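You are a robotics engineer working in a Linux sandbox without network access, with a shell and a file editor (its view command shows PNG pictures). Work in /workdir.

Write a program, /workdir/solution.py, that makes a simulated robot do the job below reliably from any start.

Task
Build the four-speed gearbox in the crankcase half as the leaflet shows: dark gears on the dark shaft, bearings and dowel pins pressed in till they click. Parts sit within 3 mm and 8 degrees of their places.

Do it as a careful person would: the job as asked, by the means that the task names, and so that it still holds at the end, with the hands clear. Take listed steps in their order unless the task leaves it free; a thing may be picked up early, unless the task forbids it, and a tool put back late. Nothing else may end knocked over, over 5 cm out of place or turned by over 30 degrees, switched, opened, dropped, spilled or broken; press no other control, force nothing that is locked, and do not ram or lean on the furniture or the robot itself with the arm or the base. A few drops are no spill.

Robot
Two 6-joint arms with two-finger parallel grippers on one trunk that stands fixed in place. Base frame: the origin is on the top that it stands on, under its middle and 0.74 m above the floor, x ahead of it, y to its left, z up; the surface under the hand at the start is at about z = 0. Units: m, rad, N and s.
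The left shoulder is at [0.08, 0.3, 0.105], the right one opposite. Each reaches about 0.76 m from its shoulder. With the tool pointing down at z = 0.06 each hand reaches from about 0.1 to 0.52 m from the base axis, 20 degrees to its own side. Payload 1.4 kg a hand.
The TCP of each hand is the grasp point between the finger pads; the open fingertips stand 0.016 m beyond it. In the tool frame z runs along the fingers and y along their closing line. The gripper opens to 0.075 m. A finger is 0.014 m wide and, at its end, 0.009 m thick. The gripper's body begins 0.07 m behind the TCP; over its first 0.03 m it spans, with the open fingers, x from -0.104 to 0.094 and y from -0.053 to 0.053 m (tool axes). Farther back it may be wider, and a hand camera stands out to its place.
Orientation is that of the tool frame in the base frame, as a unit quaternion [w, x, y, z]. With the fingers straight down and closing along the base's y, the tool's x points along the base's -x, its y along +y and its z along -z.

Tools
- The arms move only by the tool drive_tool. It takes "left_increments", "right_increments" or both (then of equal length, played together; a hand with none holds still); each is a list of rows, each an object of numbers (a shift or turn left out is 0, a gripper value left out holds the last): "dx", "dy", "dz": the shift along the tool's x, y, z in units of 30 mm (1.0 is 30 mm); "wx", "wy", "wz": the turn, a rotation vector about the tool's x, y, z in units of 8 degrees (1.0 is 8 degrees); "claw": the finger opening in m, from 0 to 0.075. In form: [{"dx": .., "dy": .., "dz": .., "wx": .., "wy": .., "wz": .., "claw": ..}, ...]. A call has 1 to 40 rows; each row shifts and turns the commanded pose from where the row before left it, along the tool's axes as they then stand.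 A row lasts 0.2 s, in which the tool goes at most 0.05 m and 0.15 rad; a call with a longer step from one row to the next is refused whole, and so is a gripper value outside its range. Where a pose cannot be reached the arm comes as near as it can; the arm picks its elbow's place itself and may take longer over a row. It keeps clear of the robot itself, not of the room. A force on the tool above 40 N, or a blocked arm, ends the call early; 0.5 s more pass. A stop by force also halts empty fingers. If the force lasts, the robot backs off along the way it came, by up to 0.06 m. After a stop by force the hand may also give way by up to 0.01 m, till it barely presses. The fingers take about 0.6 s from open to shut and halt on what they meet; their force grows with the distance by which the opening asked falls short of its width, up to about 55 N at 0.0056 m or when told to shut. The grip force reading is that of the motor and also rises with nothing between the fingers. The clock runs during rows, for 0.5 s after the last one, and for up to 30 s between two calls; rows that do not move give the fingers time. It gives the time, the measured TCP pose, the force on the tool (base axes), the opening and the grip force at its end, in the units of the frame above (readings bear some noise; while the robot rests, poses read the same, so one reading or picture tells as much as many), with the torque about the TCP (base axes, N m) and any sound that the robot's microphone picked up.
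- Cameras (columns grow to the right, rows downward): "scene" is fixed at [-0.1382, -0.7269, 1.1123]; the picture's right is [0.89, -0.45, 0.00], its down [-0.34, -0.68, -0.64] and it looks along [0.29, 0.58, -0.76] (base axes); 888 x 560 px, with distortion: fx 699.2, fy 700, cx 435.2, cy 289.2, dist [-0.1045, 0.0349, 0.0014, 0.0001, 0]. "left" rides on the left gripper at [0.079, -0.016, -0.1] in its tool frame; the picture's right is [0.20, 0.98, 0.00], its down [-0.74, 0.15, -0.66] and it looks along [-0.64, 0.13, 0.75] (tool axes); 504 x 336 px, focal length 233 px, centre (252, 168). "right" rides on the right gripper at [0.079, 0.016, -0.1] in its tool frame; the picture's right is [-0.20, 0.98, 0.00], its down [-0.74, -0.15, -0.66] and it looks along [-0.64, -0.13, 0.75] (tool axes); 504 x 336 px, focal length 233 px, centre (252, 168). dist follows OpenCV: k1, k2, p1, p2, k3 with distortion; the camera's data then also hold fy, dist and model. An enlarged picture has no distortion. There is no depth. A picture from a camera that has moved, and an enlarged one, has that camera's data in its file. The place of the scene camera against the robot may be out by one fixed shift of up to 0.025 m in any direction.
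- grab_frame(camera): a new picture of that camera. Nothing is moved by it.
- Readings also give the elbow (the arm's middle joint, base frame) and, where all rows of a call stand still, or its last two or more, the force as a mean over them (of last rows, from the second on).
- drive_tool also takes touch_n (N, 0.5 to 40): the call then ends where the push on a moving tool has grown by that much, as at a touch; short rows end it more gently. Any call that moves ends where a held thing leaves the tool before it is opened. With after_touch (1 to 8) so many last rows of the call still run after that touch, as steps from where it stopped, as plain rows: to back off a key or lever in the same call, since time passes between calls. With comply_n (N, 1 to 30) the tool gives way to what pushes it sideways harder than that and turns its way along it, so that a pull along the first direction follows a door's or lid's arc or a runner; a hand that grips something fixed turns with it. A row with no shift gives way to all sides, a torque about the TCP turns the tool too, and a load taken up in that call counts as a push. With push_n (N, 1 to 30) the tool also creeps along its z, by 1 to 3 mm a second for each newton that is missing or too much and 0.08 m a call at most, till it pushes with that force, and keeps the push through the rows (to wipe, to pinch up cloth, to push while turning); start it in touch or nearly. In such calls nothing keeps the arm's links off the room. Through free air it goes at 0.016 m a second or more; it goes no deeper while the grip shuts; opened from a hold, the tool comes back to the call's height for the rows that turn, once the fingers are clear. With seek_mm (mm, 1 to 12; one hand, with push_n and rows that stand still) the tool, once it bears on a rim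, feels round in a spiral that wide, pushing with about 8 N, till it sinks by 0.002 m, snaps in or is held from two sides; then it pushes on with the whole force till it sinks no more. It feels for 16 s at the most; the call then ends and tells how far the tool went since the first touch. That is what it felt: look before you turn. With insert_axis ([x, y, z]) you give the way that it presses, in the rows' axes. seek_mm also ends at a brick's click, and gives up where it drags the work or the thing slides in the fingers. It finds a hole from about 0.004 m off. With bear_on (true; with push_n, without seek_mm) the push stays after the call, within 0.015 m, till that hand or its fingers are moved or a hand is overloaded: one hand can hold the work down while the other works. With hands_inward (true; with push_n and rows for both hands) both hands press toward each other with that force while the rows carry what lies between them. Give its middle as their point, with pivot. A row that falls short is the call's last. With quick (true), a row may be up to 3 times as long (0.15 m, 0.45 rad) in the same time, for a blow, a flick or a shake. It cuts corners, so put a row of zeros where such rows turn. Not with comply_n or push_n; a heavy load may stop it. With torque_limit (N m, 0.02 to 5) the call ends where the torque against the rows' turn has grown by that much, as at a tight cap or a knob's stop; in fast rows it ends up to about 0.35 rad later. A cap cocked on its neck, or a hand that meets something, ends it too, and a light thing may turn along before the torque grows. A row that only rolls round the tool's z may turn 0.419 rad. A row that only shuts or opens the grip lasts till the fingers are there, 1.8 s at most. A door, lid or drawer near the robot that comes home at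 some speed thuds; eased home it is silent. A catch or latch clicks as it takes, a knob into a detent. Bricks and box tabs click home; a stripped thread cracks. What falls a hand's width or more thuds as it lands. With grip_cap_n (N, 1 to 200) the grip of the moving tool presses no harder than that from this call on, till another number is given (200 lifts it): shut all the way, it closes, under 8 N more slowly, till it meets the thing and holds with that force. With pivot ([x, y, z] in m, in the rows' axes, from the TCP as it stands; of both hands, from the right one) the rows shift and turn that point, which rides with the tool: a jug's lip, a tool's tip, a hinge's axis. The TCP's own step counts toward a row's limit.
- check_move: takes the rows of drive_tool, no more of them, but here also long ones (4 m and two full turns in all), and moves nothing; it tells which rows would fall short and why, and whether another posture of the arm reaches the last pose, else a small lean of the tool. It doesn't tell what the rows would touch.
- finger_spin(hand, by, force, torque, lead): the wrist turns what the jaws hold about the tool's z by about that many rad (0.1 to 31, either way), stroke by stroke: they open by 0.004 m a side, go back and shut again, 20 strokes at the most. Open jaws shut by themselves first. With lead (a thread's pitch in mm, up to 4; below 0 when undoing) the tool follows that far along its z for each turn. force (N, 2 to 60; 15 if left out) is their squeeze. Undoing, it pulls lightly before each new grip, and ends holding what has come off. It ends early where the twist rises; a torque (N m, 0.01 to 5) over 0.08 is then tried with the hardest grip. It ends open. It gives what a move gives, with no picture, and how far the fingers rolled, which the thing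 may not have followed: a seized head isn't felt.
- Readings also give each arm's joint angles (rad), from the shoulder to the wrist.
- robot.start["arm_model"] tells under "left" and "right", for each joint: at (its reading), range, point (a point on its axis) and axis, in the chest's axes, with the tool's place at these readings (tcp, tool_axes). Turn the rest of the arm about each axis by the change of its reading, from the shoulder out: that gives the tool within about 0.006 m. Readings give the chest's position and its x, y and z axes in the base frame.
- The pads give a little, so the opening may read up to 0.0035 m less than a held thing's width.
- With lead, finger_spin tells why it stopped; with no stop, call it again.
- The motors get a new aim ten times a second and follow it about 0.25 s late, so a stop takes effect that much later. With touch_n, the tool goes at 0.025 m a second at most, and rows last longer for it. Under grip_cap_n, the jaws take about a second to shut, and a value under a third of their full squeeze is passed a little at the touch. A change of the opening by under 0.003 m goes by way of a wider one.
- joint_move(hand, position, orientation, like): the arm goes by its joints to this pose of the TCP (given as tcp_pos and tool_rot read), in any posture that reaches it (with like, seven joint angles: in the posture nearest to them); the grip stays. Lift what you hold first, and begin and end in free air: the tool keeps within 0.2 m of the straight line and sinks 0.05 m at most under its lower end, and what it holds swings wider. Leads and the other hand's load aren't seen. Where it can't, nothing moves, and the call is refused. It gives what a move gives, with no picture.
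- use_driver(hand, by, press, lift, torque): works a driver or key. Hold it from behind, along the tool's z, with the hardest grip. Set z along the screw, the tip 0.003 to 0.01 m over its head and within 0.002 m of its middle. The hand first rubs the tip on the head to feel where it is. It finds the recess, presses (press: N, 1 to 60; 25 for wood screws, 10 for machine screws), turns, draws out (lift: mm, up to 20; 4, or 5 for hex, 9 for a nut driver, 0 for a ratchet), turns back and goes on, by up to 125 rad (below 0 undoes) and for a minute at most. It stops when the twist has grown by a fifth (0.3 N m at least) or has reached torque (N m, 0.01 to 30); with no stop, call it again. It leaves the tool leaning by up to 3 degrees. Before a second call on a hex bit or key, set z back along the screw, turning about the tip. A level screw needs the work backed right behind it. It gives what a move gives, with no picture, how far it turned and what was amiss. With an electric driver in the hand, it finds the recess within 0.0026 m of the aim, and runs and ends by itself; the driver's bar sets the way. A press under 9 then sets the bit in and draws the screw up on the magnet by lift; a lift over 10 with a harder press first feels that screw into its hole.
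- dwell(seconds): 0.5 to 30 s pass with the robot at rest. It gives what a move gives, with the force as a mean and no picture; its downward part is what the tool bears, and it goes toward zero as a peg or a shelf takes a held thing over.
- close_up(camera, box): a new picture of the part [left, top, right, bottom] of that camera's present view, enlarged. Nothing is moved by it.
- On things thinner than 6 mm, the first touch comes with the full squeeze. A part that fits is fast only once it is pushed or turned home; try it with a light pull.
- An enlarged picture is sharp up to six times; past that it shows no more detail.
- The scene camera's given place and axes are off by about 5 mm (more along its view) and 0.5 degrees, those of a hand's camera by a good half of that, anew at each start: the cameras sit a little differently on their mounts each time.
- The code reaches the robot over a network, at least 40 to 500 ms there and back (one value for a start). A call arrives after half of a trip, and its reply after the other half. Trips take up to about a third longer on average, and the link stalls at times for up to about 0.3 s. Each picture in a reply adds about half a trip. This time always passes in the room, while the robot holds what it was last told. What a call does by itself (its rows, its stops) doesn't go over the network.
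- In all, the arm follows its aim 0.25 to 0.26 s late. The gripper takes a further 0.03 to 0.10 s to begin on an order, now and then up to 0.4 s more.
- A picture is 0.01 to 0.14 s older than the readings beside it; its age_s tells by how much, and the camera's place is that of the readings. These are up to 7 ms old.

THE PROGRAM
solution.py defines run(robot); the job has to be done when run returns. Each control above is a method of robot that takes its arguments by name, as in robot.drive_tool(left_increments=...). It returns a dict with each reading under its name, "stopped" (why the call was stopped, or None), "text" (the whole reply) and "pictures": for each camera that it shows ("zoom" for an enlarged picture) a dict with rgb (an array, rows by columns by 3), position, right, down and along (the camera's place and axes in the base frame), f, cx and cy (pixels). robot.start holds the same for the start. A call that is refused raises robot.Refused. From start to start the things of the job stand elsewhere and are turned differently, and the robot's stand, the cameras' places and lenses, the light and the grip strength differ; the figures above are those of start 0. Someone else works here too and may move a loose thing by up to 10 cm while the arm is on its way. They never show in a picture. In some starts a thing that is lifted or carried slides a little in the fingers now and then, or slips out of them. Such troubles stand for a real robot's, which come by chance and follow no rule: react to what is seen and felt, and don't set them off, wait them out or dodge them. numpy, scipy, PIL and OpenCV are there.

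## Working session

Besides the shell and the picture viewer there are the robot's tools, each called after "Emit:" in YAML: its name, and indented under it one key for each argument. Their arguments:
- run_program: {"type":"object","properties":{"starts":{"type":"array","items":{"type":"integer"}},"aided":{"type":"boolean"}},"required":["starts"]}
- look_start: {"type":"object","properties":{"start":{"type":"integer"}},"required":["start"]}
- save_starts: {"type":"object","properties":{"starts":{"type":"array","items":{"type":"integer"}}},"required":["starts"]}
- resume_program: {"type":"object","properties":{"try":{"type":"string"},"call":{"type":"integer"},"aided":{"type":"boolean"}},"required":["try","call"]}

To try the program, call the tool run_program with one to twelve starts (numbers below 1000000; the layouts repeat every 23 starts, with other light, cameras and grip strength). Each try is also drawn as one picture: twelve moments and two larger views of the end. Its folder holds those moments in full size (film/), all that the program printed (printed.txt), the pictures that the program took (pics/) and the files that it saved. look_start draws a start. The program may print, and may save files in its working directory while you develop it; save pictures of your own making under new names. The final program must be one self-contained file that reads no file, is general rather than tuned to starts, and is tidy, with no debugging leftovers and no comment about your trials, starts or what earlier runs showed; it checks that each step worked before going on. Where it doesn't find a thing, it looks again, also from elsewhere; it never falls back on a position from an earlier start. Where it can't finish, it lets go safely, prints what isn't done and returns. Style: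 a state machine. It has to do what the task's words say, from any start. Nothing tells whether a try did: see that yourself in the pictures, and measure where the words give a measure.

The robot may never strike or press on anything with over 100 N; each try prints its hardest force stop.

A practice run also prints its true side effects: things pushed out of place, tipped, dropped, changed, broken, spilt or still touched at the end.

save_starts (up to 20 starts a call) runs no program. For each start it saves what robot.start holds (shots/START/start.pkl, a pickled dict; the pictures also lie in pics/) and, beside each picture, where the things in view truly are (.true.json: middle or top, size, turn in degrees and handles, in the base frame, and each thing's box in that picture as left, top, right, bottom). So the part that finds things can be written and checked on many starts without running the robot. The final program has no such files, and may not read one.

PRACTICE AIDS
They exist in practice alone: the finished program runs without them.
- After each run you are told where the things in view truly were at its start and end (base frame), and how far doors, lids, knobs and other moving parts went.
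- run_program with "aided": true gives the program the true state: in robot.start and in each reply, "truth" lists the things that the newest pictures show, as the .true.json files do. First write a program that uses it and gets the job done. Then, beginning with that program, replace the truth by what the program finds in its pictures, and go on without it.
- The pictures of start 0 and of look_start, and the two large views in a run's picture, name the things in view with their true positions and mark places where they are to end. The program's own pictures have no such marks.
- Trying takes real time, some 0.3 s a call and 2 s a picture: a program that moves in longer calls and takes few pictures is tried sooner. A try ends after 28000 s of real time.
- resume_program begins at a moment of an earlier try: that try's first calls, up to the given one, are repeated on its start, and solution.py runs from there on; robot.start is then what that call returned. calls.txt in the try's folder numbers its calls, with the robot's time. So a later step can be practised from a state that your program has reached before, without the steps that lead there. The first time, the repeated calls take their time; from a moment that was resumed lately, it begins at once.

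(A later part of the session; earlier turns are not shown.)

```bash
cd /workdir; cat src/i_hand.py src/d_parts.py
```

```text
# ---------------------------------------------------------------- a hand at work

class Unseen(Interrupted):
    """A thing is not seen where it should be."""


class Hand(Arm):
    """An arm that knows the bench: it finds its way there, measures things with its camera and may hold a part."""
    CASE_SPREAD = [0.02, 0.02, 0.02, 4 * DEG, 4 * DEG, 6 * DEG]
    SPAN = 0.12

    def __init__(self, robot, name, bench):
        self.bench, self.barred = bench, []
        self.part = self.carried = None
        super().__init__(robot, name)

    @property
    def hold(self):
        return squared(self.carried, LEFT)

    @property
    def holding(self):
        return self.part is not None and self.opening > 4 * MM

    def send(self, rows):
        super().send(rows)
        if self.part is not None and not self.holding:
            raise Interrupted("the part has slipped out")

    def take(self, part):
        self.part, self.carried, self.load = part, inverse(self.tool) @ part.frame, part.kind.weight
        part.propped = False

    def part_with(self):
        """Counts the part as no longer held, and gives it with the pose that it had in the fingers."""
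        part, part.frame = self.part, self.tool @ self.carried
        self.part, self.carried, self.load = None, None, 0.0
        return part

    def let_go(self, rise):
        """Opens the fingers a little and lifts them off what they held."""
        self.ease()
        self.grip(self.opening + 2 * RELEASE_PLAY + 2 * MM)
        self.rise(rise)

    def rise(self, way, opening=None):
        """Takes the fingertips straight up."""
        stations = [self.joints, *ascent(self, self.tool, apply(self.tool, TIP * UP)[2] + way, TIP * UP)]
        if np.isnan(stations).any():
            raise Interrupted("out of reach")
        self.follow(paced(self, np.array(stations), np.full(len(stations), 5 * MM)), opening)

    def balls(self, opening=None):
        """Balls that cover the hand, also with its fingers at another opening, and what it holds."""
        balls = [hand_balls(self.side, width) for width in (self.opening, opening) if width is not None]
        return np.vstack(balls if self.part is None else [*balls, part_balls(self.part.shape, self.carried)])

    def travel(self, joints, opening=None):
        """Goes to a posture. A part is carried low if all tall things are known; fingers move only in the clear."""
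        pivot, balls = TIP * UP if self.part is None else self.carried[:3, 3], self.balls(opening)
        path = route(self, self.bench, joints, balls, pivot, self.part is not None and self.bench.charted)
        if opening is not None and abs(opening - self.opening) > 2 * MM:
            first = np.argmax(np.minimum(clearance(self.bench, self.calibration.tool([self.joints, *path]), balls), 0.012))
            if first:
                self.follow(path[:first + 1])
                path = path[first - 1:] if first == len(path) else path[first:]
        self.follow(path, opening, rest=2)

    def overlook(self, point, turn=0.0):
        """Goes where the camera overlooks the bench round a point."""
        near_case = np.linalg.norm((point - self.bench.case[:3, 3])[:2]) < 0.25
        self.travel(vantage(self, point, 0.18 if near_case else 0.15, turn), WIDEST)

    def view(self, points, without=None):
        view = self.look(points)
        view.blockers += self.bench.blockers(without)
        if self.part is not None and without is not self.part:
            view.blockers.append((self.part.shape, self.tool @ self.carried))
        return view

    def sight_case(self, radius=0.012):
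        """Corrects the calibration by a look at the case; tells whether it was seen."""
        case = self.bench.case
        view = self.view(box(case @ pose(CASE.middle), 0.08 + radius, 0))
        view.blockers = [blocker for blocker in view.blockers if blocker[0] is not CASE]
        fit = locate(view, CASE, case, self.CASE_SPREAD, radius)
        if fit.quality < 0.7:
            wider = locate(view, CASE, case, self.CASE_SPREAD, 1.5 * radius, 6,
                           starts=variants(view, CASE, case, 4 * DEG, 0.05))
            fit = max(fit, wider, key=lambda fit: fit.quality)
        if fit.quality < 0.56 or fit.count < 100:
            return False
        self.learn(view, fit, case, [0.2 * MM] * 3 + [0.1 * DEG] * 3)
        return True

    def sight_loose(self, part, first):
        """Looks at a part on the bench and corrects its place and the calibration; gives the view if it is seen."""
        radius, spread = (0.025, [6 * MM] * 3 + [2 * DEG] * 2) if first else (7 * MM, [1.5 * MM] * 3 + [0.7 * DEG] * 2)
        if part.propped:
            self.sight_case()
        view = self.view(box(part.frame, part.shape.radius + radius, part.shape.height), part)
        starts = slewed(part, np.arange(-6, 7, 2) * DEG) if first and not part.standing else None
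        if first and part.propped:
            starts, spread = variants(view, part.shape, part.frame, 6 * DEG, 0.04), FREE_SPREAD[:5]
        fit = locate(view, part.shape, part.frame, [*spread, 1], radius, starts=starts)
        if fit.quality < 0.5 or fit.count < 25:
            return None
        if not part.propped:
            expected = part.resting(fit.frame)
            unmoved = first and part.standing and np.linalg.norm((expected - part.frame)[:2, 3]) < 0.015
            sway = 10 if not part.standing else 2 * DEG if part.in_holder else 0.4 * DEG
            expected[:2, 3] = part.frame[:2, 3]
            self.learn(view, fit, expected, [3 * MM if unmoved else 1] * 2 + [0.5 * MM, sway, sway, 10])
        part.frame, part.evidence = part.resting(fit.frame), outline_evidence(part.shape, fit)
        return view

    def sight_held(self, points=()):
        """Measures how the part sits in the fingers, in which it may have slid; gives the view."""
        part = self.part
        view = self.view([*box(self.tool @ self.carried, part.shape.radius + 8 * MM, part.shape.height), *points], part)
        frame = self.tool @ self.carried
        fit = locate(view, part.shape, frame, [3 * MM] * 3 + [4 * DEG] * 2 + [1], 8 * MM)
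        if fit.quality < 0.62:
            swung = self.tool @ pose(TIP * UP) @ about(1, np.arange(-24, 25, 6) * DEG) @ pose(-TIP * UP) @ self.carried
            wider = locate(view, part.shape, frame, [8 * MM] * 3 + [12 * DEG] * 2 + [1], 15 * MM, 5, starts=list(swung))
            fit = wider if wider.quality > fit.quality + 0.08 else fit
        if fit.quality < 0.48 or fit.count < 25:
            raise Unseen("the part in the fingers")
        self.carried = inverse(self.tool) @ fit.frame
        view.blockers.append((part.shape, fit.frame))
        return view

    def sight_built(self, part, reach):
        """The pose of a part in the case, which may lean or sit up to reach above its place; None if it is not seen."""
        view = self.view(box(part.frame, part.shape.radius + 0.012, part.shape.height + reach), part)
        starts, long = list(raised(part.frame, np.arange(0, reach + MM, 8 * MM))), part.shape.height > 0.05
        if long:
            starts += [part.frame @ about(2, yaw) @ about(0, tip) @ about(2, -yaw)
                       for tip in (3 * DEG, 6 * DEG) for yaw in np.arange(8) * np.pi / 4]
        fit = locate(view, part.shape, part.frame, [2 * MM, 2 * MM, 6 * MM + reach / 4, 4 * DEG, 4 * DEG, 1], 7 * MM, 4,
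                     starts=starts)
        if fit.quality < 0.45 or fit.count < 25:
            return None
        if long and fit.frame[2, 3] < part.frame[2, 3] + 3 * MM:
            measure_lean(view, part, fit.frame)
            return part.frame
        return fit.frame


def measure_lean(view, part, guess):
    """Measures how a tall part leans whose foot sits in the case."""
    blockers = view.blockers
    view.blockers = [blocker for blocker in blockers if blocker[1] is not part.frame]
    foot, top = part.frame[:3, 3], part.shape.height * UP

    def pinned(frame):
        return pose(foot, swing(frame[:3, 2], unit(apply(frame, top) - foot)) @ frame[:3, :3])
    spread = [0.3 * MM, 0.3 * MM, 0.7 * MM, 3 * DEG, 3 * DEG, 1]
    fits = [refine([view], part.shape, pinned(frame), spread, 4, upright(pinned(frame)))
            for _, frame in slide(view, part.shape, pinned(guess), 6 * MM, 3)]
    view.blockers = blockers
    fit = max(fits, key=lambda fit: fit.quality, default=Fit(part.frame))
    if fit.quality > 0.5 and fit.count >= 25:
        part.frame = pinned(fit.frame)
# ---------------------------------------------------------------- the kit (sizes in mm)

def gear(teeth):
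    tip = 0.75 * teeth + 1.5
    collar = [(15.2, 10)] if tip > 19 else []
    return Turned([(8.8, 14.24), (9.56, 15), (11.74, 15), (12.45, 13.9), (12.45, 10), *collar, (tip, 10), (tip, 0)],
                  teeth, face=10)


def rod(radius, top, chamfer):
    return [(0, top), (radius - chamfer, top), (radius, top - chamfer)]


def pinion(radius, hub, teeth, spigot):
    tip = 0.75 * teeth + 1.5
    return [(radius, 24), (hub, 24), (hub, 19), (tip, 19), (tip, 9), (spigot, 9), (spigot, 1)]


# Ranges of log(red / green) and log(blue / green).
TINTS = {"grey": (-0.1, 0.17, -0.3, 0.12), "orange": (0.12, 1.2, -0.9, -0.05), "red": (0.4, 2.0, -0.6, 0.15),
         "yellow": (-0.12, 0.33, -2.5, -0.4), "blue": (-1.5, -0.05, 0.15, 1.5), "bronze": (0.1, 0.9, -1.5, -0.42)}


@dataclass
class Kind:
    """A kind of part: the width and fingertip height of its grip, the circles (radius, height) that show its tint,
    and the tint of its flank. Its weight and how it lies when it has fallen over follow from its shape."""
    shape: Turned
    width: float
    grip: float
    tint: str
    marks: list
    flank: str = "grey"

    def __post_init__(self):
        self.width, self.grip = self.width * MM, self.grip * MM
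        self.marks = np.vstack([circle(radius, height, np.inf)[0][::2] for radius, height in self.marks]) * MM
        self.tall = self.shape.height > 2 * self.shape.radius
        radii, lows, highs = np.array(self.shape.drums).T
        volumes = np.pi * (radii ** 2 - self.shape.profile[0, 0] ** 2) * (highs - lows)
        self.weight = min(STEEL * volumes.sum(), 3.0)
        balance, angles = np.average((lows + highs) / 2, weights=volumes), np.arange(80, 100, 0.25) * DEG
        radii, heights = self.shape.profile.T
        levels = (np.outer(np.sin(angles), radii) + np.outer(np.cos(angles), balance - heights)).max(1)
        self.lying = pose(levels.min() * UP) @ about(1, angles[np.argmin(levels)]) @ pose(-balance * UP)


def gear_kind(teeth, tint):
    return Kind(gear(teeth), 1.5 * teeth - 1, 2.5, tint, [(13.9, 10)] if teeth > 20 else [(12.45, 12)])


STEEL = 77e3
SHANK = [(5, 35), (5, 60), (5, 85)]
KINDS = {
    "bearing": Kind(ring(7.7, 16, 9, 0.8, marks=(10.0, 13.7)), 32, 4.3, "orange", [(11.85, 9)]),
    "main shaft": Kind(Turned(rod(8.5, 96, 1.4) + pinion(8.5, 10, 14, 7.4), 14, face=19), 17, 76, "grey", SHANK),
    "counter shaft": Kind(Turned(rod(8.5, 96, 1.4) + [(8.5, 9), (7.4, 9), (7.4, 1)]), 17, 76, "grey", SHANK),
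    "kick shaft": Kind(Turned(rod(7, 109, 1.3) + pinion(7, 10.4, 22, 6), 22, face=19), 14, 85, "yellow", SHANK,
                       "yellow"),
    "white bright gear": gear_kind(40, "grey"),
    "red bright gear": gear_kind(34, "red"),
    "red dark gear": gear_kind(20, "red"),
    "yellow bright gear": gear_kind(30, "yellow"),
    "yellow dark gear": gear_kind(24, "yellow"),
    "blue bright gear": gear_kind(26, "blue"),
    "blue dark gear": gear_kind(28, "blue"),
    "spacer ring": Kind(ring(8.8, 13, 10, 0.8), 26, 2.5, "grey", [(10.9, 10)]),
    "bronze bush": Kind(ring(8.8, 12, 14, 0.8), 24, 3, "bronze", [(8.8, 11), (10.4, 14), (12, 8)], "bronze"),
    "shift drum": Kind(Turned(rod(6, 81, 1.1) + [(6, 69), (15, 69), (16, 68), (16, 9), (6, 9), (6, 1)]), 32, 52,
                       "grey", [(11, 69), (10, 45)]),
    "dowel pin": Kind(Turned(rod(5, 22, 1.2) + [(5, 1.2)], spacing=1.0), 10, 13, "grey", [(2, 22)]),
}
HOLDER_FOOT, HOLDER_PITCH = 6 * MM, 55 * MM
IN_HOLDER = ("main shaft", "counter shaft")


def stands(frame):
    return lean(frame) < 45 * DEG


@dataclass(eq=False)
class Part:
    """A part where it was last seen, and how much speaks for it. A propped part rests on more than the bench."""
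    name: str
    frame: np.ndarray
    evidence: float = 0.0
    brightness: float = 0.0
    propped: bool = False

    @property
    def kind(self):
        return KINDS[self.name]

    @property
    def shape(self):
        return self.kind.shape

    @property
    def standing(self):
        return stands(self.frame)

    @property
    def tidy(self):
        return self.standing and not self.propped

    @property
    def in_holder(self):
        return self.name in IN_HOLDER and self.tidy and self.frame[2, 3] > 0

    @property
    def place(self):
        return apply(self.frame, self.shape.middle) * [1, 1, 0]

    @property
    def seat(self):
        """The part's frame, whichever way the part is spun about its axis."""
        return squared(self.frame, LEFT if self.standing else np.cross(UP, self.frame[:3, 2]))

    def resting(self, frame):
        """The pose nearest to a frame in which the part rests, at the height at which it stood."""
        if self.propped:
            return frame
        axis, grip = frame[:3, 2], self.kind.grip * UP
        rest = pose(self.frame[2, 3] * UP) if stands(frame) else about(2, heading(axis)) @ self.kind.lying
        return pose(rest[:3, 3] + (apply(frame, grip) - apply(rest, grip)) * [1, 1, 0],
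                    swing(axis, rest[:3, 2]) @ frame[:3, :3])


class Card:
    """The leaflet's card. Its frame lies on the bench under the middle of its lower edge; it leans back along x."""
    WIDTH, DEPTH, LOW, HIGH = 420, 151, 14, 270
    middle = np.array([DEPTH, 0, LOW + HIGH]) / 2 * MM
    grain, teeth = 2 * MM, 0

    def __init__(self):
        left, right = ([(0, y, self.LOW), (self.DEPTH, y, self.HIGH)] for y in (self.WIDTH / 2, -self.WIDTH / 2))
        corners = np.array([*left, *right[::-1], left[0]])
        self.outline = polyline(corners * MM, 6 * MM)
        self.hides = Convex(np.vstack([corners, corners * [1, 1, 0]])).hides

    def edges(self, eye):
        return self.outline


class Case:
    """The crankcase half. Its frame lies on the bench under the counter shaft, with y toward the main shaft."""
    FLOOR, SEAT, RIM, WALL = 26.0, 35.0, 51.0, 4.95
    CORNERS = [(-48.95, -75.85, 27), (54.4, -79.4, 27), (79.6, -1.95, 27), (69.2, 85.6, 27), (-49, 94.1, 27)]
    HOLES = {"main": (0, 40.5, SEAT, 16.35, 20.35), "counter": (0, 0, SEAT, 16.35, 20.35),
             "kick": (0, -47, SEAT, 6.25, 13), "drum": (48, 28.3, SEAT, 6.25, 13),
             "near pin": (-30, 90.3, RIM, 5.15, 9.5), "far pin": (50.1, -67.7, RIM, 5.15, 9.5)}
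    BOARD = (14.3, 7, 81.3, 110, 19)
    middle = np.array([12, 7, 43]) * MM
    grain, teeth = 1.2 * MM, 0

    def __init__(self):
        outer, inner = rounded(self.CORNERS, 0), rounded(self.CORNERS, self.WALL)
        self.hull = Convex([(x, y, z) for x, y in outer for z in (0, self.RIM - 0.8)])
        self.window = Convex([(x, y, z) for x, y in inner for z in (0, 100)])
        self.collars = [(ring(bore, radius, 3, 0.9, spacing=2.5), np.array([x, y, top - 3]) * MM)
                        for x, y, top, bore, radius in self.HOLES.values()]
        self.bosses = [(post(radius, self.SEAT - 2.2), np.array([x, y, 0]) * MM)
                       for x, y, top, _, radius in self.HOLES.values() if top == self.SEAT]
        loops = [np.c_[line, np.full(len(line), self.RIM)] * MM for line in (outer, inner)]
        points, tangents = joined([polyline(np.vstack([loop, loop[:1]]), 3 * MM) for loop in loops])
        keep = np.all([np.hypot(*(points - foot)[:, :2].T) > collar.radius for collar, foot in self.collars], 0)
        self.rim = points[keep], tangents[keep]
        self.outline = rounded(self.CORNERS, self.WALL / 2)[np.arange(35) % 7 % 3 == 0]

    def edges(self, eye):
        curves = [self.rim]
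        for collar, foot in self.collars:
            points, tangents = collar.edges(eye - foot)
            keep = points[:, 2] > 1.5 * MM
            points = points + foot
            if foot[2] < self.SEAT * MM:
                keep &= self.through_window(points, eye, 0.0)
            else:
                in_wall = (self.hull.distance(points * [1, 1, 0.5]) < 0) & (self.window.distance(points) > 0)
                keep &= ~in_wall | (np.hypot(*(points - foot)[:, :2].T) < 7 * MM)
            curves.append((points[keep], tangents[keep]))
        return joined(curves)

    def through_window(self, points, eye, margin):
        share = (self.RIM * MM - points[:, 2:]) / np.maximum(eye[2] - points[:, 2:], 1e-6)
        return self.window.distance(points + np.maximum(share, 0) * (eye - points)) < -margin

    def hides(self, points, eye, margin):
        open_to_view = self.through_window(points, eye, margin) & (points[:, 2] > (self.FLOOR - 5) * MM)
        for boss, foot in self.bosses:
            open_to_view &= ~boss.hides(points - foot, eye - foot, margin)
        return self.hull.hides(points, eye, margin) & ~open_to_view

    def spot(self, hole, height):
        return pose(np.array([*self.HOLES[hole][:2], height]) * MM)


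CASE, CARD = Case(), Card()


@dataclass
class Step:
    """One part of the leaflet: the heights of its foot when home and where it first meets its hole or shaft."""
    kind: str
    hole: str
    home: float
    entry: float
    pressed: bool = False

    @property
    def threaded(self):
        return self.entry > Case.RIM

    @property
    def spot(self):
        return CASE.spot(self.hole, self.home)

    @property
    def depth(self):
        return (self.entry - self.home) * MM

    @property
    def leeway(self):
        """How far above its home the part may be let go."""
        return 0.03 if self.threaded else {"bearing": 8.5, "dowel pin": 3}.get(self.kind, 2) * MM


def leaflet_steps():
    floor, top = Case.FLOOR, Case.FLOOR + 96
    steps = [Step("bearing", hole, floor, Case.SEAT, pressed=True) for hole in ("main", "counter")]
    steps += [Step(hole + " shaft", hole, floor, Case.SEAT) for hole in ("main", "counter")]
    steps += [Step("white bright gear", "counter", floor + 9, top), Step("kick shaft", "kick", floor, Case.SEAT)]
    for colour, height in (("red", 24), ("yellow", 39), ("blue", 54)):
        steps += [Step(colour + " dark gear", "main", floor + height, top),
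                  Step(colour + " bright gear", "counter", floor + height, top)]
    for kind, height in (("spacer ring", 69), ("bronze bush", 79)):
        steps += [Step(kind, hole, floor + height, top) for hole in ("main", "counter")]
    steps.append(Step("shift drum", "drum", floor, Case.SEAT))
    return steps + [Step("dowel pin", hole, Case.RIM - 10, Case.RIM, pressed=True) for hole in ("near pin", "far pin")]
```

```bash
cd /workdir; cat src/a_geometry.py src/b_shapes.py dev/hooks.py dev/t6.py dev/st.py
```

```text
"""Builds the four-speed gearbox in the crankcase half, in the leaflet's order."""
from contextlib import suppress
from dataclasses import dataclass, replace
from enum import Enum, auto
from itertools import product

import cv2
import numpy as np
from scipy.spatial import ConvexHull
from scipy.spatial.transform import Rotation

MM = 0.001
DEG = np.pi / 180
AHEAD, LEFT, UP = np.eye(3)


# ---------------------------------------------------------------- poses

def rotation(vector):
    return cv2.Rodrigues(np.array(vector, float))[0]


def rotation_vector(matrix):
    return Rotation.from_matrix(matrix).as_rotvec()


def pose(position=(0, 0, 0), axes=np.eye(3)):
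    result = np.eye(4)
    result[:3, :3], result[:3, 3] = axes, position
    return result


def about(axis, angles):
    """Frames turned about x, y or z (axis 0, 1 or 2), one for each angle."""
    frames = np.tile(np.eye(4), np.shape(angles) + (1, 1))
    i, j = (axis + 1) % 3, (axis + 2) % 3
    frames[..., i, i] = frames[..., j, j] = np.cos(angles)
    frames[..., j, i], frames[..., i, j] = np.sin(angles), -np.sin(angles)
    return frames


def raised(frames, heights):
    """The frames moved straight up, by one height or by one each."""
    return frames + np.multiply.outer(heights, pose(UP) - np.eye(4))


def inverse(frames):
    return np.linalg.inv(frames)


def apply(frames, points):
    points = np.asarray(points, float)
    shift = frames[..., :3, 3] if points.ndim == 1 else frames[..., None, :3, 3]
    return points @ np.swapaxes(frames[..., :3, :3], -1, -2) + shift


def nudged(frame, twist):
    """The frame shifted and turned along its own axes."""
    return frame @ pose(twist[:3], rotation(twist[3:]))


def twist_between(start, end):
    step = inverse(start) @ end
    return np.r_[step[:3, 3], rotation_vector(step[:3, :3])]


def unit(vectors):
    return vectors / np.maximum(np.linalg.norm(vectors, axis=-1, keepdims=True), 1e-12)


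def swing(start, end):
    """The shortest rotation that takes one direction into another."""
    axis = np.cross(start, end)
    return rotation(unit(axis) * np.arctan2(np.linalg.norm(axis), start @ end))


def lean(frame):
    """The angle between a frame's z and the vertical."""
    return np.arccos(np.clip(frame[2, 2], -1, 1))


def upright(frame):
    """The frame with its z swung into the vertical."""
    return pose(frame[:3, 3], swing(frame[:3, 2], UP) @ frame[:3, :3])


def squared(frame, side):
    """The frame spun about its z till its y points as nearly as it can along a direction."""
    x, y = side @ frame[:3, :2]
    return frame @ about(2, np.arctan2(-x, y))


def heading(vector):
    return np.arctan2(vector[1], vector[0])


def between(start, end, shares):
    """Frames along the straight way from one frame to another."""
    twist = twist_between(start, end)
    return np.array([nudged(start, share * twist) for share in shares])
# ---------------------------------------------------------------- shapes (sizes in mm)

def circle(radius, height, spacing, centre=(0, 0)):
    """Points and tangents round a level circle."""
    count = max(16, int(2 * np.pi * radius / spacing))
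    angles = (np.arange(count) + 0.5) * 2 * np.pi / count
    outward = np.stack([np.cos(angles), np.sin(angles), 0 * angles], 1)
    return outward * radius + [*centre, height], np.cross(UP, outward)


def polyline(corners, spacing):
    """Points and tangents evenly spread along a chain of straight lines."""
    corners = np.asarray(corners, float)
    lengths = np.r_[0, np.cumsum(np.linalg.norm(np.diff(corners, axis=0), axis=1))]
    count = max(1, int(round(lengths[-1] / spacing)))
    stations = (np.arange(count) + 0.5) * lengths[-1] / count
    index = np.searchsorted(lengths, stations) - 1
    tangents = unit(corners[index + 1] - corners[index])
    return corners[index] + tangents * (stations - lengths[index])[:, None], tangents


def joined(curves):
    return np.vstack([points for points, _ in curves]), np.vstack([tangents for _, tangents in curves])


class Convex:
    """The convex hull of some points."""

    def __init__(self, corners):
        self.corners = np.asarray(corners, float) * MM
        self.planes = np.unique(ConvexHull(self.corners).equations.round(7), axis=0)

    def distance(self, points):
        return (points @ self.planes[:, :3].T + self.planes[:, 3]).max(-1)

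    def hides(self, points, eye, margin):
        height = points @ self.planes[:, :3].T + self.planes[:, 3] - margin
        rate = (eye - points) @ self.planes[:, :3].T
        crossing = -height / np.where(np.abs(rate) < 1e-12, 1e-12, rate)
        enter = np.where(rate < 0, crossing, 0).max(1)
        leave = np.where(rate >= 0, crossing, 1).min(1)
        return np.maximum(enter, 0) < np.minimum(leave, 1)


class Turned:
    """A body of revolution, from its profile (radius, height) taken from the top inside outward and down."""
    grain = 0.6 * MM

    def __init__(self, profile, teeth=0, face=0.0, spacing=2.0):
        self.profile = np.array(profile, float) * MM
        self.teeth, self.face, self.spacing = teeth, face * MM, spacing * MM
        self.radius, self.height = self.profile.max(0)
        self.middle = np.array([0, 0, self.height / 2])
        self.drums = [(r0, z1, z0) for (r0, z0), (r1, z1) in zip(self.profile, self.profile[1:])
                      if r0 == r1 and z0 > z1]
        steps = unit(np.diff(self.profile, axis=0))
        normals = np.stack([-steps[:, 1], steps[:, 0]], 1)
        self.rims = []
        for index, (radius, height) in enumerate(self.profile):
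            if radius > 0 and not (teeth and radius == self.radius):
                self.rims.append((*circle(radius, height, self.spacing), normals[max(index - 1, 0):index + 1]))
        self.flanks = self.tooth_flanks() if teeth else None

    def tooth_flanks(self):
        pitch, flanks = 2 * np.pi / self.teeth, []
        for tooth in range(self.teeth):
            for side in (-1, 1):
                ends = [(self.radius - 3.0 * MM, 0.34), (self.radius, 0.10)]
                flanks.append(polyline([(radius * np.cos((tooth + side * share) * pitch),
                                         radius * np.sin((tooth + side * share) * pitch), self.face)
                                        for radius, share in ends], self.spacing))
        return joined(flanks)

    def edges(self, eye):
        curves = []
        for points, tangents, normals in self.rims:
            sight = unit(eye - points)
            facing = (sight * np.cross(tangents, UP)).sum(1)[:, None] * normals[:, 0] + sight[:, 2:] * normals[:, 1]
            keep = facing.max(1) > 0.05
            curves.append((points[keep], tangents[keep]))
        for radius, low, high in self.drums:
            if high - low > 4 * MM and np.hypot(*eye[:2]) > radius and not (self.teeth and radius == self.radius):
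                for side in (-1, 1):
                    angle = np.arctan2(eye[1], eye[0]) + side * np.arccos(radius / np.hypot(*eye[:2]))
                    foot = radius * np.array([np.cos(angle), np.sin(angle), 0])
                    curves.append(polyline([foot + low * UP, foot + high * UP], 0.75 * self.spacing))
        if self.teeth:
            curves.append(self.flanks)
        points, tangents = joined(curves)
        keep = ~self.hides(points, eye, -0.15 * MM)
        return points[keep], tangents[keep]

    def hides(self, points, eye, margin):
        ray = eye - points
        a, b = (ray[:, :2] ** 2).sum(1) + 1e-15, (points[:, :2] * ray[:, :2]).sum(1)
        rise = np.where(np.abs(ray[:, 2]) < 1e-9, 1e-9, ray[:, 2])
        hidden = np.zeros(len(points), bool)
        for radius, low, high in self.drums:
            root = np.sqrt(np.maximum(b * b - a * ((points[:, :2] ** 2).sum(1) - (radius + margin) ** 2), 0))
            t0, t1 = (low - margin - points[:, 2]) / rise, (high + margin - points[:, 2]) / rise
            enter = np.maximum(np.maximum((-b - root) / a, np.minimum(t0, t1)), 0)
            hidden |= enter < np.minimum(np.minimum((-b + root) / a, np.maximum(t0, t1)), 1)
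        return hidden


def ring(bore, radius, height, chamfer, marks=(), spacing=2.0):
    """A chamfered ring; marks are the radii of circles that show on its face."""
    top = [(r, height) for r in (bore + chamfer, *marks, radius - chamfer)]
    return Turned([(bore, height - chamfer), *top, (radius, height - chamfer), (radius, chamfer)], spacing=spacing)


def post(radius, height):
    return Turned([(0, height), (radius, height), (radius, 0)], spacing=1e3)


def rounded(corners, inset):
    """The outline of a polygon whose corners (x, y, radius) are rounded, moved inward by inset."""
    corners, outline = np.array(corners, float), []
    for before, (x, y, radius), after in zip(np.roll(corners, 1, 0), corners, np.roll(corners, -1, 0)):
        a, b = unit(before[:2] - (x, y)), unit(after[:2] - (x, y))
        half = np.arccos(a @ b) / 2
        centre = (x, y) + unit(a + b) * radius / np.sin(half)
        angles = np.arctan2(a[0], -a[1]) + np.linspace(0, np.pi - 2 * half, 7)
        outline += list(centre + (radius - inset) * np.stack([np.cos(angles), np.sin(angles)], 1))
    return np.array(outline)


# ======== development hooks
import os, time, pickle, traceback, json
np.set_printoptions(precision=1, suppress=True, linewidth=200)
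_log = open("log.txt", "w")
_now = {"t": 0.0, "pic": 0, "truth": None, "depth": 0, "job": None, "call": 0, "seen": {}}
os.makedirs("ov", exist_ok=True)
def L(*a):
    print(f"{_now['call']:4d} {_now['t']:6.1f}", *a, file=_log, flush=True)
def mm(v): return np.round(np.asarray(v) * 1000, 1)
def dg(v): return np.round(np.degrees(v), 1)
TRUE={'shaft bearing':'bearing','dark main shaft':'main shaft','bright counter shaft':'counter shaft','kick starter shaft':'kick shaft','white-ringed bright gear':'white bright gear',
'red-ringed bright gear':'red bright gear','red-ringed dark gear':'red dark gear','yellow-ringed bright gear':'yellow bright gear','yellow-ringed dark gear':'yellow dark gear',
'blue-ringed bright gear':'blue bright gear','blue-ringed dark gear':'blue dark gear'}
class Spy:
    def __init__(s, r):
        s.r = r; s.start = r.start; s.Refused = r.Refused; s.cmd = {h: s.P(r.start, h) for h in ("left", "right")}; s.rec = []
    def P(s, rep, h):
        w, x, y, z = rep[h + "_tool_rot"]; return pose(rep[h + "_tcp_pos"], Rotation.from_quat([x, y, z, w]).as_matrix())
    def __getattr__(s, name):
        def call(**k):
            try: rep = getattr(s.r, name)(**k)
            except s.r.Refused as e:
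                L("REFUSED", name, e); raise
            _now["call"] += 1
            if "time_s" in rep: _now["t"] = rep["time_s"]
            if rep.get("truth"):
                _now["truth"] = rep["truth"]
                for n_ in {TRUE.get(t["name"], t["name"]) for t in rep["truth"]}: _now["seen"][n_] = [t for t in rep["truth"] if TRUE.get(t["name"], t["name"]) == n_]
            _now["text"] = rep.get("text")
            if name == "joint_move": x = k["orientation"]; s.cmd[k["hand"]] = pose(k["position"], Rotation.from_quat(x[1:] + x[:1]).as_matrix())
            if name not in ("grab_frame", "close_up", "check_move", "joint_move"):
                h = "left" if "left_increments" in k or k.get("hand") == "left" else "right"
                for r_ in k.get(h + "_increments", []): s.cmd[h] = nudged(s.cmd[h], (np.array([r_.get(a, 0) for a in ("dx", "dy", "dz", "wx", "wy", "wz")]) * np.repeat([.03, 8 * DEG], 3)).round(4))
                s.rec.append((_now["call"], h, s.cmd[h], s.P(rep, h), rep[h + "_wrist_force"], rep[h + "_wrist_torque"], rep["stopped"]))
                opts = {a: b for a, b in k.items() if "increments" not in a}
                extra = {a: b for a, b in rep.items() if not a.startswith(("left", "right", "chest")) and a not in ("text", "pictures", "time_s", "truth", "stopped", "stops so far")}
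                if VERBOSE or rep["stopped"] or opts or extra:
                    L("    .", name[:5], h[0], len(k.get(h + "_increments", [])), opts or "", "p", mm(rep[h + "_tcp_pos"]), "F", np.array(rep[h + "_wrist_force"]), "w", mm(rep[h + "_gripper_width"]), rep[h + "_grasp_force"], rep["stopped"] or "", extra or "")
                if opts or rep["stopped"]: L("    TEXT", [l for l in rep["text"].split("\n") if not l.startswith(("left", "right", "chest", "time_s", "truth"))])
            return rep
        return call
def _name(shape):
    return next((n for n, k in KINDS.items() if k.shape is shape), type(shape).__name__)
def overlay(view, shape, frame, label):
    im = np.clip(view.rgb[..., ::-1], 0, 255).astype(np.uint8).copy()
    for u in view.project(apply(frame, visible_edges(view, shape, frame)[0])):
        if abs(u).max() < 5000: cv2.circle(im, (int(u[0] * 8), int(u[1] * 8)), 6, (255, 0, 255), -1, cv2.LINE_AA, 3)
    cv2.putText(im, label, (3, 28), 0, .45, (0, 255, 255), 1)
    cv2.imwrite(f"ov/{_now['call']:04d}_{_now['pic'] % 10}.jpg", im); _now["pic"] += 1
def _wrapfit(fn, which):
    def w(view, shape, frame, *a, **k):
        _now["depth"] += 1
        try: fit = fn(view, shape, frame, *a, **k)
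        finally: _now["depth"] -= 1
        if _now["depth"] == 0:
            v = view[0] if isinstance(view, list) else view
            t = twist_between(frame, fit.frame)
            L("  fit", _name(shape), f"q{fit.quality:.2f} n{fit.count}", "d", mm((fit.frame - frame)[:3, 3]), dg(t[3:]), "at", mm(fit.frame[:3, 3]), "z", dg(fit.frame[:2, 2]))
            overlay(v, shape, fit.frame, f"{_name(shape)} {fit.quality:.2f}")
        return fit
    return w
locate = _wrapfit(locate, 0); refine = _wrapfit(refine, 1)
def _quiet(fn):
    def w(*a, **k):
        _now["depth"] += 1
        try: return fn(*a, **k)
        finally: _now["depth"] -= 1
    return w
_detect = _quiet(detect); Lookout.find_case = _quiet(Lookout.find_case); Lookout.find_card = _quiet(Lookout.find_card)
def detect(look, view, region, bench, names, known, lost):
    c = _now["call"]; t = time.time(); r = _detect(look, view, region, bench, names, known, lost)
    L("  detect", c, len(names), f"{time.time() - t:.0f}s", "; ".join(f"{q.name}{'' if q.standing else ' LYING'}{' PROPPED' * q.propped} {mm(q.place[:2]).round()} {q.evidence:.0f}" for q in r))
    P = lambda parts: [(q.name, q.frame, q.evidence, q.brightness, q.propped) for q in parts]
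    pickle.dump((view.pose, region[0, 0], region[-1, -1], names, lost, P(bench.loose), P(bench.built), _now["truth"], _now["job"].hand and _now["job"].hand.tool), open(f"ov/{c:04d}_detect.pkl", "wb"))
    return r
_examine = examine
def examine(view, part):
    top = _now["depth"] == 0; r = _quiet(_examine)(view, part)
    if top: L("  rival", r.name, round(r.evidence), "own", round(_now["job"].plan.part.evidence))
    return r
_reaches = Arm.reaches
def reaches(self, frame):
    r = _reaches(self, frame)
    if not r: L("  REACH", _now["text"])
    return r
Arm.reaches = reaches
_centre = Arm.centre
def centre(self, point, target, height, tolerance, **k):
    c = _now["call"]; r = _centre(self, point, target, height, tolerance, **k); ch, w = self.fine_change(point, target)
    L("  centre", r, _now["call"] - c, mm((w * np.sign(ch))[[3, 4]]), "h", mm(apply(self.tool, point)[2] - target[2] - height)); _now["target"] = target; return r
Arm.centre = centre
_lower = Arm.lower
def lower(self, point, height, **k):
    _lower(self, point, height, **k); L("  lower", mm(apply(self.tool, point) - _now["target"]), "aim", mm(height - _now["target"][2]), "F", self.force)
Arm.lower = lower
_nudge = Arm.nudge
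def nudge(self, change, rows=1, free=True):
    q = self.joints; _nudge(self, change, rows, free)
    if free and VERBOSE: L("    nudge", mm(change[[1, 3, 4]]), "got", mm(self.joints - q), "sag", mm(self.sag), "band", mm(self.band))
Arm.nudge = nudge
_bear = Arm.bear
def bear(self, n): _bear(self, n); L("  bear", n, self.force, mm(self.tool[:3, 3]), self.clicked)
Arm.bear = bear
_line = Arm.line
def line(self, goal, *a, **k):
    _line(self, goal, *a, **k)
    if not k.get("free", True): L("  contact line miss", mm(apply(self.tool, TIP * UP) - apply(goal, TIP * UP)), "F", self.force)
Arm.line = line
_follow = Arm.follow
def follow(self, path, opening=None, rest=1, **k):
    n = 19 - len(_now["job"].steps)
    if rest == 2 and self.part is not None:
        if len(path) > 12: L("  route", len(path), np.round(apply(self.calibration.tool(path), self.carried[:3, 3])[::max(1, len(path) // 12), 2] * 1000).astype(int))
        if DROP.get(n, 0) >= 0.3:
            _follow(self, path[:int(DROP.pop(n) * len(path))]); L("  TEST DROP", mm(apply(self.tool, self.carried[:3, 3]))); self.grip(self.opening + 0.012); self.grip(0)
    _follow(self, path, opening, rest, **k)
Arm.follow = follow
def truth_near(name, place):
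    T = [t for t in _now["truth"] or [] if TRUE.get(t["name"], t["name"]) == name]
    if T:
        t = min(T, key=lambda t: np.linalg.norm(np.array(t["centre"][:2]) - place[:2]))
        return f"truth {mm(t['centre'])} tilt {t['tilt']} z {mm(t['foot_top_z'])}"
    return ""
def _wrapstate(name):
    fn = getattr(Job, name)
    def w(self):
        _now["job"] = self; n = 19 - len(self.steps)
        if name == "choose" and self.tries == 0: save_state(self)
        L(name.upper(), (self.step.kind, self.step.hole) if self.steps and name == "choose" else "")
        try:
            r = fn(self)
            if name == "grasp" and DROP.get(n, 1) < 0.3:
                h = self.hand; h.line(raised(h.tool, DROP.pop(n))); L("  TEST DROP"); h.grip(h.opening + 0.012); h.grip(0)
        except Exception as e:
            L("  EXC", repr(e), [f"{f.name}:{f.lineno}" for f in traceback.extract_tb(e.__traceback__)][1:]); raise
        p, h = self.plan, self.hand
        if name == "search" and self.lost and self.steps: L("  lost", self.step.kind, [f"{mm(t['centre'])} tilt {t['tilt']}" for t in _now["seen"].get(self.step.kind, [])])
        if name in ("survey", "search"):
            L("  case", mm(self.bench.case[:3, 3]) if self.bench.case is not None else None, "card", mm(self.bench.card[:3, 3]) if self.bench.card is not None else None, "missing", self.missing())
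            L("  ", "; ".join(f"{q.name}{'' if q.standing else ' LYING'}{' PROPPED' * q.propped} {mm(q.place[:2]).round()} {q.evidence:.0f}" for q in self.bench.loose))
        if name == "choose" and self.steps and p is not None and r is not State.SEARCH:
            L("  plan", p.hand.name, f"relay {mm(p.stop.place)} {p.stop.standing}" if p.stop else "", f"cost {p.cost:.1f} tilt {dg(np.arctan2(-p.hold[0, 2], -p.hold[2, 2]))} spin {dg(heading(p.spin[:2, 0]))} from {mm(p.part.place[:2])} {'' if p.part.standing else 'LYING'}")
        if name in ("grasp", "carry") and h.part is not None: L("  hold", mm(h.hold[:3, 3]), dg(h.hold[:2, 2]), "w", mm(h.opening), f"short {mm(self.short)} spin {dg(heading(self.goal[:2, 0]))}" if self.goal is not None else "")
        if name in ("enter", "insert"): L("  height", mm(self.height()))
        if name in ("approach", "check"): L("  ", truth_near(p.part.name, p.part.place))
        if name == "inspect" and self.askew: L("  askew", self.askew[1].name, mm(self.askew[0]))
        if STOP_AFTER and name == "check" and 19 - len(self.steps) >= STOP_AFTER: return State.RETIRE
        return r
    setattr(Job, name, w)
for _s in State:
    if _s is not State.DONE: _wrapstate(_s.name.lower())
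def save_state(job):
    n = 19 - len(job.steps)
    arms = [dict(values=a.calibration.values, covariance=a.calibration.covariance, learnt_at=a.calibration.learnt_at, mount=a.mount, stated=a.stated_mount, commanded=a.commanded, sag=a.sag, band=a.band) for a in job.hands]
    b = job.bench
    P = lambda parts: [(q.name, q.frame, q.evidence, q.brightness, q.propped) for q in parts]
    pickle.dump(dict(n=n, call=_now["call"], arms=arms, case=b.case, card=b.card, holder=b.holder, loose=P(b.loose), built=P(b.built), scene=job.lookout.whole.pose, arm=job.hand.name if job.hand else None), open(f"state{n:02d}.pkl", "wb"))
def run(robot):
    t0 = time.time(); job = Job(Spy(robot))
    import contextlib, io
    try:
        with contextlib.redirect_stdout(io.StringIO()) as out: job.run()
        L(out.getvalue()[:300])
    finally:
        pickle.dump(job.robot.rec, open("rec.pkl", "wb"))
        for a in job.hands: L("calib", a.name, mm(a.sag), mm(a.band), dg(a.calibration.values[:13]), mm(a.calibration.values[13:16]), dg(a.calibration.values[16:19]))
        print("left", len(job.steps), "t", _now["t"], "real", round(time.time() - t0))
from st import *
run=sys.argv[1];a,b=int(sys.argv[2]),int(sys.argv[3]);job=load_state(run,state_after(run,a)-1)
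rec={r[0]:r for r in pickle.load(open(f'/workdir/runs/{run}/rec.pkl','rb'))}
calls={int(l.split()[0]):l.split()[-1] for l in open(f'/workdir/runs/{run}/calls.txt') if l.strip()}
for c in range(a,b+1):
    arm=arm_at(run,c);h=next(x for x in job.hands if x.name==arm)
    if c in rec:
        _,hn,cmd,P,F,T,st=rec[c];q=solve(h.side,P)
        print(c,hn[0],(P[:3,3]*1000).round(1),'q',np.degrees(q).round(1),'lead',((solve(h.side,cmd)-q)*1000).round(),'F',F,st or '')
    elif calls.get(c) in('close_up','grab_frame'):
        v=hand_view(job,run,c,arm);print(c,'  pic',(h.reading[:3,3]*1000).round(1),'q',np.degrees(h.joints).round(1),'age',json.load(open(pic_of(run,c)+'.json')).get('age_s'))
    else: print(c,calls.get(c))
from common import *
def load_state(run,n,start=None):
    st=int(run.split('start')[1])%23 if start is None else start
    class R: start=pickle.load(open(f'/workdir/shots/{st if st<12 else 0}/start.pkl','rb'))
    job=Job(R());d=pickle.load(open(f'/workdir/runs/{run}/state{n:02d}.pkl','rb'))
    for a,s in zip(job.hands,d['arms']):
        c=a.calibration;c.values,c.covariance,c.learnt_at,a.mount=s['values'],s['covariance'],s['learnt_at'],s['mount']
    b=job.bench;b.case,b.card,b.holder=d['case'],d['card'],d['holder'];b.loose=[Part(*p) for p in d['loose']];b.built=[Part(*p) for p in d['built']]
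    job.steps=job.steps[n:];job.lookout.whole.pose=d['scene'];return job

def pic_of(run,call):
    calls=[l.split() for l in open(f'/workdir/runs/{run}/calls.txt') if l.strip()]
    shots=[int(c[0]) for c in calls if c[-1] in('close_up','grab_frame')]
    files=sorted((f[:-4] for f in glob.glob(f'/workdir/runs/{run}/pics/*.png') if not f.split('/')[-1].startswith('000')),key=lambda f:int(f.split('/')[-1].split('_')[0]))
    return files[shots.index(call)]
def hand_view(job,run,call,arm,opening=None):
    """the view of that call, in the bench frame by the state's calibration"""
    v=loadv(pic_of(run,call));a=next(x for x in job.hands if x.name==arm);job.hand=a
    d=pickle.load(open(f'/workdir/runs/{run}/state00.pkl','rb'))['arms'][job.hands.index(a)]
    a.joints=solve(a.side,v.pose@inverse(d['stated']));v.pose=a.tool@a.mount
    if opening is not None: a.opening=opening;v.blockers=[(Fingers(opening),a.tool)]
    return v
def arm_at(run,call):
    return [r[1] for r in pickle.load(open(f'/workdir/runs/{run}/rec.pkl','rb')) if r[0]<=call][-1]
def state_after(run,call):
    ns=[(int(f[-6:-4]),pickle.load(open(f,'rb'))['call']) for f in sorted(glob.glob(f'/workdir/runs/{run}/state*.pkl'))]
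    return next((n for n,c in ns if c>=call),ns[-1][0])
```

```bash
cd /workdir/dev; grep -n "" ../runs/015_start5/log.txt | awk '$2>=420 && $2<=440' | cut -c1-260 | head -40; python3 t6.py 015_start5 423 434
```

```text
417: 422  781.6 CHECK 
418: 423  781.6   fit Case q0.85 n352 d [-0.8  0.2 -0.9] [-0.1  0.1 -0. ] at [351.6  98.9  -0.9] z [0.1 0.1]
419: 424  781.6   fit yellow bright gear q0.77 n202 d [-0.3 -0.2  1.6] [-0.5 -0.2 -0.4] at [352.1  98.5  66.6] z [0.2 0.5]
420: 424  781.6    truth [360. 102.  73.] tilt 0 z [65. 80.]
421: 424  781.6 CHOOSE ('blue dark gear', 'main')
422: 424  781.6   plan left relay [180.  -75.3   0. ] True cost 24.8 tilt -34.0 spin 72.0 from [103.6 378.4] 
423: 424  781.6 APPROACH 
424: 427  805.5   EXC Interrupted('something holds the hand back') ['approach:2116', 'travel:1807', 'follow:2588', 'follow:955', 'check_free:966']
425: 427  805.5 RECOVER 
426: 431  808.6 CHOOSE ('blue dark gear', 'main')
427: 431  808.6   plan left  cost inf tilt -40.0 spin -180.0 from [103.6 378.4] 
428: 431  808.6 CHOOSE ('blue dark gear', 'main')
429: 431  808.6   plan left relay [180.  -75.3   0. ] True cost 24.8 tilt -34.0 spin 72.0 from [103.6 378.4] 
430: 431  808.6 APPROACH 
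431: 433  832.7   EXC Interrupted('something holds the hand back') ['approach:2116', 'travel:1807', 'follow:2588', 'follow:955', 'check_free:966']
432: 433  832.7 RECOVER 
433: 437  836.2 CHOOSE ('blue dark gear', 'main')
434: 437  836.2   plan left  cost inf tilt -40.0 spin -180.0 from [103.6 378.4] 
435: 437  836.2 CHOOSE ('blue dark gear', 'main')
436: 437  836.2   plan left relay [180.  -75.3   0. ] True cost 24.8 tilt -34.0 spin 72.0 from [103.6 378.4] 
437: 437  836.2 APPROACH 
438: 439  858.9   EXC Interrupted('something holds the hand back') ['approach:2116', 'travel:1807', 'follow:2588', 'follow:955', 'check_free:966']
439: 439  858.9 RECOVER 
423   pic [361.5  95.4 171.4] q [ 36.1  19.3  70.3  80.7  83.  -48.7] age 0.102
424   pic [361.4  95.5 171.4] q [ 36.1  19.3  70.3  80.8  83.  -48.7] age 0.089
425 joint_move
426 l [ 97.2 388.1 108.5] q [-69.2 -11.4 125.   85.7  88.9   0.4] lead [  5.  13. -18.  -5.   8.  14.] F [-0.7, -0.7, -0.9] 
427 l [ 98.5 391.7  80.1] q [-68.1   3.2 125.7  82.8  90.2   2.8] lead [  -5.   69.   77. -140.    7.    1.] F [-1.2, -0.4, 1.9] 
428 l [ 98.6 391.9  79.9] q [-68.1   3.3 125.7  82.7  90.2   2.8] lead [  -5.   68.   78. -140.    7.    1.] F [-1.4, -0.3, 0.3] 
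429 l [ 98.1 391.4  79.8] q [-68.2   3.1 125.9  82.7  90.2   2.8] lead [  -4.   71.   75. -139.    6.    2.] F [-0.4, 0.5, 0.6] 
430 l [100.3 394.9  95.5] q [-68.1   2.3 122.7  86.4  90.1   2.8] lead [ -34. -336.   54.  -32.  -34.  -61.] F [-0.5, 0.5, -1.5] 
431 joint_move
432 joint_move
433 l [ 98.6 391.1  79.6] q [-68.3   3.2 125.9  82.7  89.9   2.3] lead [  -6.   68.   77. -141.   12.    8.] F [0.6, 0.8, 1.2] 
434 l [ 98.6 391.1  79.4] q [-68.3   3.2 125.9  82.6  89.9   2.3] lead [  -6.   68.   77. -141.   12.    8.] F [0.2, -0.5, 0.1] 
```

```bash
cd /workdir/dev; awk '$1>=368 && $1<=412' ../runs/015_start9/log.txt | cut -c1-260 | head -60; python3 t6.py 015_start9 374 402
```

```text
 368  948.3   contact line miss [0.6 0.  2.4] F [ 1.7  3.4 -0.1]
 368  948.3   height 0.4
 368  948.3 RELEASE 
 371  952.5 CHECK 
 372  952.5   fit Case q0.87 n374 d [ 0.3 -1.1 -0.8] [-0.3  0.1 -0.1] at [377.2 105.6  -0.8] z [0.1 0.3]
 373  952.5   fit kick shaft q0.84 n224 d [ 0.3  0.7 -0.5] [ 0.3  0.5 16.5] at [377.1  60.4  25.5] z [0.5 0.4]
 373  952.5   fit kick shaft q0.83 n224 d [0.  0.3 0.3] [-0.2 -0.5  0. ] at [376.8  60.   26.3] z [0.4 0.3]
 373  952.5   fit kick shaft q0.83 n224 d [0.  0.3 0.3] [-0.5 -1.3  0. ] at [376.8  60.   26.3] z [0.3 0.3]
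 373  952.5   fit kick shaft q0.83 n224 d [0.  0.3 0.3] [ 1.3 -1.6  0. ] at [376.8  60.   26.3] z [0.3 0.3]
 373  952.5    truth [360.  55.  81.] tilt 0 z [ 26. 135.]
 373  952.5 CHOOSE ('red dark gear', 'main')
 374  968.8   plan left  cost 11.5 tilt -16.0 spin 72.0 from [163.5 346. ] 
 374  968.8 APPROACH 
 376  971.5   EXC Interrupted('something holds the hand back') ['approach:2116', 'travel:1807', 'follow:2588', 'follow:955', 'check_free:966']
 376  971.5 RECOVER 
 380  974.9 CHOOSE ('red dark gear', 'main')
 380  974.9   plan left  cost 15.4 tilt -28.0 spin 48.0 from [163.5 346. ] 
 380  974.9 APPROACH 
 382  988.0   EXC Interrupted('something holds the hand back') ['approach:2116', 'travel:1807', 'follow:2588', 'follow:955', 'check_free:966']
 382  988.0 RECOVER 
 386  991.3 CHOOSE ('red dark gear', 'main')
 386  991.3   plan left  cost 16.9 tilt -28.0 spin 96.0 from [163.5 346. ] 
 386  991.3 APPROACH 
 388 1003.9   EXC Interrupted('something holds the hand back') ['approach:2116', 'travel:1807', 'follow:2588', 'follow:955', 'check_free:966']
 388 1003.9 RECOVER 
 392 1007.2 CHOOSE ('red dark gear', 'main')
 392 1007.2   plan left relay [180.   60.7   0. ] True cost 19.3 tilt -34.0 spin -12.0 from [163.5 346. ] 
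 392 1007.2 APPROACH 
 395 1018.9   EXC Interrupted('something holds the hand back') ['approach:2116', 'travel:1807', 'follow:2588', 'follow:955', 'check_free:966']
 395 1018.9 RECOVER 
 399 1022.4 CHOOSE ('red dark gear', 'main')
 399 1022.4   plan left relay [180.   -3.3   0. ] True cost 25.4 tilt -28.0 spin 12.0 from [163.5 346. ] 
 399 1022.4 APPROACH 
 402 1038.8   fit red dark gear q0.50 n228 d [-1.3 -3.3  2.7] [-0.1  0.1 17.9] at [162.2 342.7   2.7] z [0.1 0.1]
 402 1038.8    truth [147. 339.   8.] tilt 0 z [ 0. 15.]
 402 1038.8 SEARCH 
 406 1045.3   detect 405 1 45s 
 410 1061.8   detect 408 1 64s 
 412 1084.4   detect 412 1 51s 
374 r [ 247.1 -429.   378.8] q [-33.7 -17.2  63.2  85.5  91.2   0.2] lead [ -9.   9. -23.  20. -14.   4.] F [0.7, -0.1, -2.7] 
375 joint_move
376 l [216.1 424.6 322.6] q [-43.1 -22.1  77.3  87.1  84.8   1.2] lead [ -75.  167. 1068. -289.  -15.  455.] F [1.8, 0.6, 1.6] 
377 l [216.5 423.5 322.9] q [-43.1 -22.3  77.4  87.   84.6   1.3] lead [ -76.  170. 1066. -287.  -11.  453.] F [1.0, 0.8, 0.2] 
378 l [216.7 423.1 322.8] q [-43.  -22.3  77.4  87.   84.5   1.4] lead [ -77.  170. 1066. -288.  -10.  450.] F [-0.4, -0.5, 0.7] 
379 l [211.8 417.1 328.8] q [-42.9 -24.3  77.4  87.   84.3   1.4] lead [-25.  -4. -71. -28. -30.  -2.] F [1.4, -0.7, 0.0] 
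380 joint_move
381 joint_move
382 l [182.1 394.7 262.4] q [-49.7 -32.   95.9  86.9  78.   -3.4] lead [ 210.  621.  611. -209.  136.  278.] F [0.7, 0.3, 0.5] 
383 l [182.4 393.3 263. ] q [-49.6 -32.2  95.8  87.   77.6  -3.7] lead [ 208.  624.  612. -210.  142.  283.] F [0.5, 0.7, 0.7] 
384 l [182.4 393.3 263.1] q [-49.9 -32.2  95.8  87.   77.4  -3.9] lead [ 212.  624.  612. -210.  146.  286.] F [1.3, 0.7, 0.7] 
385 l [176.8 390.  268. ] q [-51.6 -34.5  95.9  87.1  76.3  -5.1] lead [-65. -45. -68. -51. -85. -37.] F [1.0, -1.5, 0.9] 
386 joint_move
387 joint_move
388 l [171.7 389.6 237.9] q [-57.1 -33.9 102.6  86.9  73.6  -2.4] lead [-132.  493.  636. -254.   48.  599.] F [0.0, -0.8, 1.0] 
389 l [171.8 389.2 237.8] q [-57.1 -33.9 102.6  86.9  73.6  -2.2] lead [-132.  494.  636. -254.   50.  596.] F [0.1, 0.2, 0.8] 
390 l [172.1 389.2 237.6] q [-57.2 -33.8 102.6  87.   73.4  -2.1] lead [-130.  491.  636. -255.   52.  593.] F [0.8, -0.6, 0.5] 
391 l [170.4 386.4 239.9] q [-57.7 -34.9 102.6  87.2  72.8  -2.7] lead [-201. -117.  -35.  -30. -198. -134.] F [0.4, -0.4, 0.6] 
392 joint_move
393 joint_move
394 l [169.7 363.1 218.8] q [-44.3 -36.8 107.3  87.1  79.1  -0.1] lead [ 697.  763.  378. -149.  330. -197.] F [-1.3, 0.6, 0.7] 
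395 l [172.1 363.2 210.9] q [-43.  -36.2 108.9  86.1  79.9   1.3] lead [ 676.  771.  372. -174.  317. -221.] F [-1.9, 1.0, 1.4] 
396 l [172.1 363.2 210.9] q [-43.  -36.2 108.9  86.1  79.9   1.3] lead [ 676.  771.  372. -174.  317. -221.] F [-1.1, 0.4, 0.8] 
397 l [172.2 362.9 210.9] q [-42.3 -36.2 108.9  86.   80.5   1.9] lead [ 664.  772.  372. -173.  306. -232.] F [-0.5, 0.5, 0.8] 
398 l [154.  363.1 224.7] q [-58.8 -44.7 109.6  86.8  72.8  -2. ] lead [153.  21. -80. -53.   5. -33.] F [0.3, -0.2, -0.1] 
399 joint_move
400 joint_move
401 l [155.2 342.1  55.3] q [-18.3   3.5 129.5  75.4  92.7  -3. ] lead [ -2.  13.  11. -11.  -7. -10.] F [-0.2, -0.5, 0.6] 
402   pic [155.1 341.9  55.1] q [-18.3   3.5 129.5  75.4  92.6  -3.1] age 0.055
```

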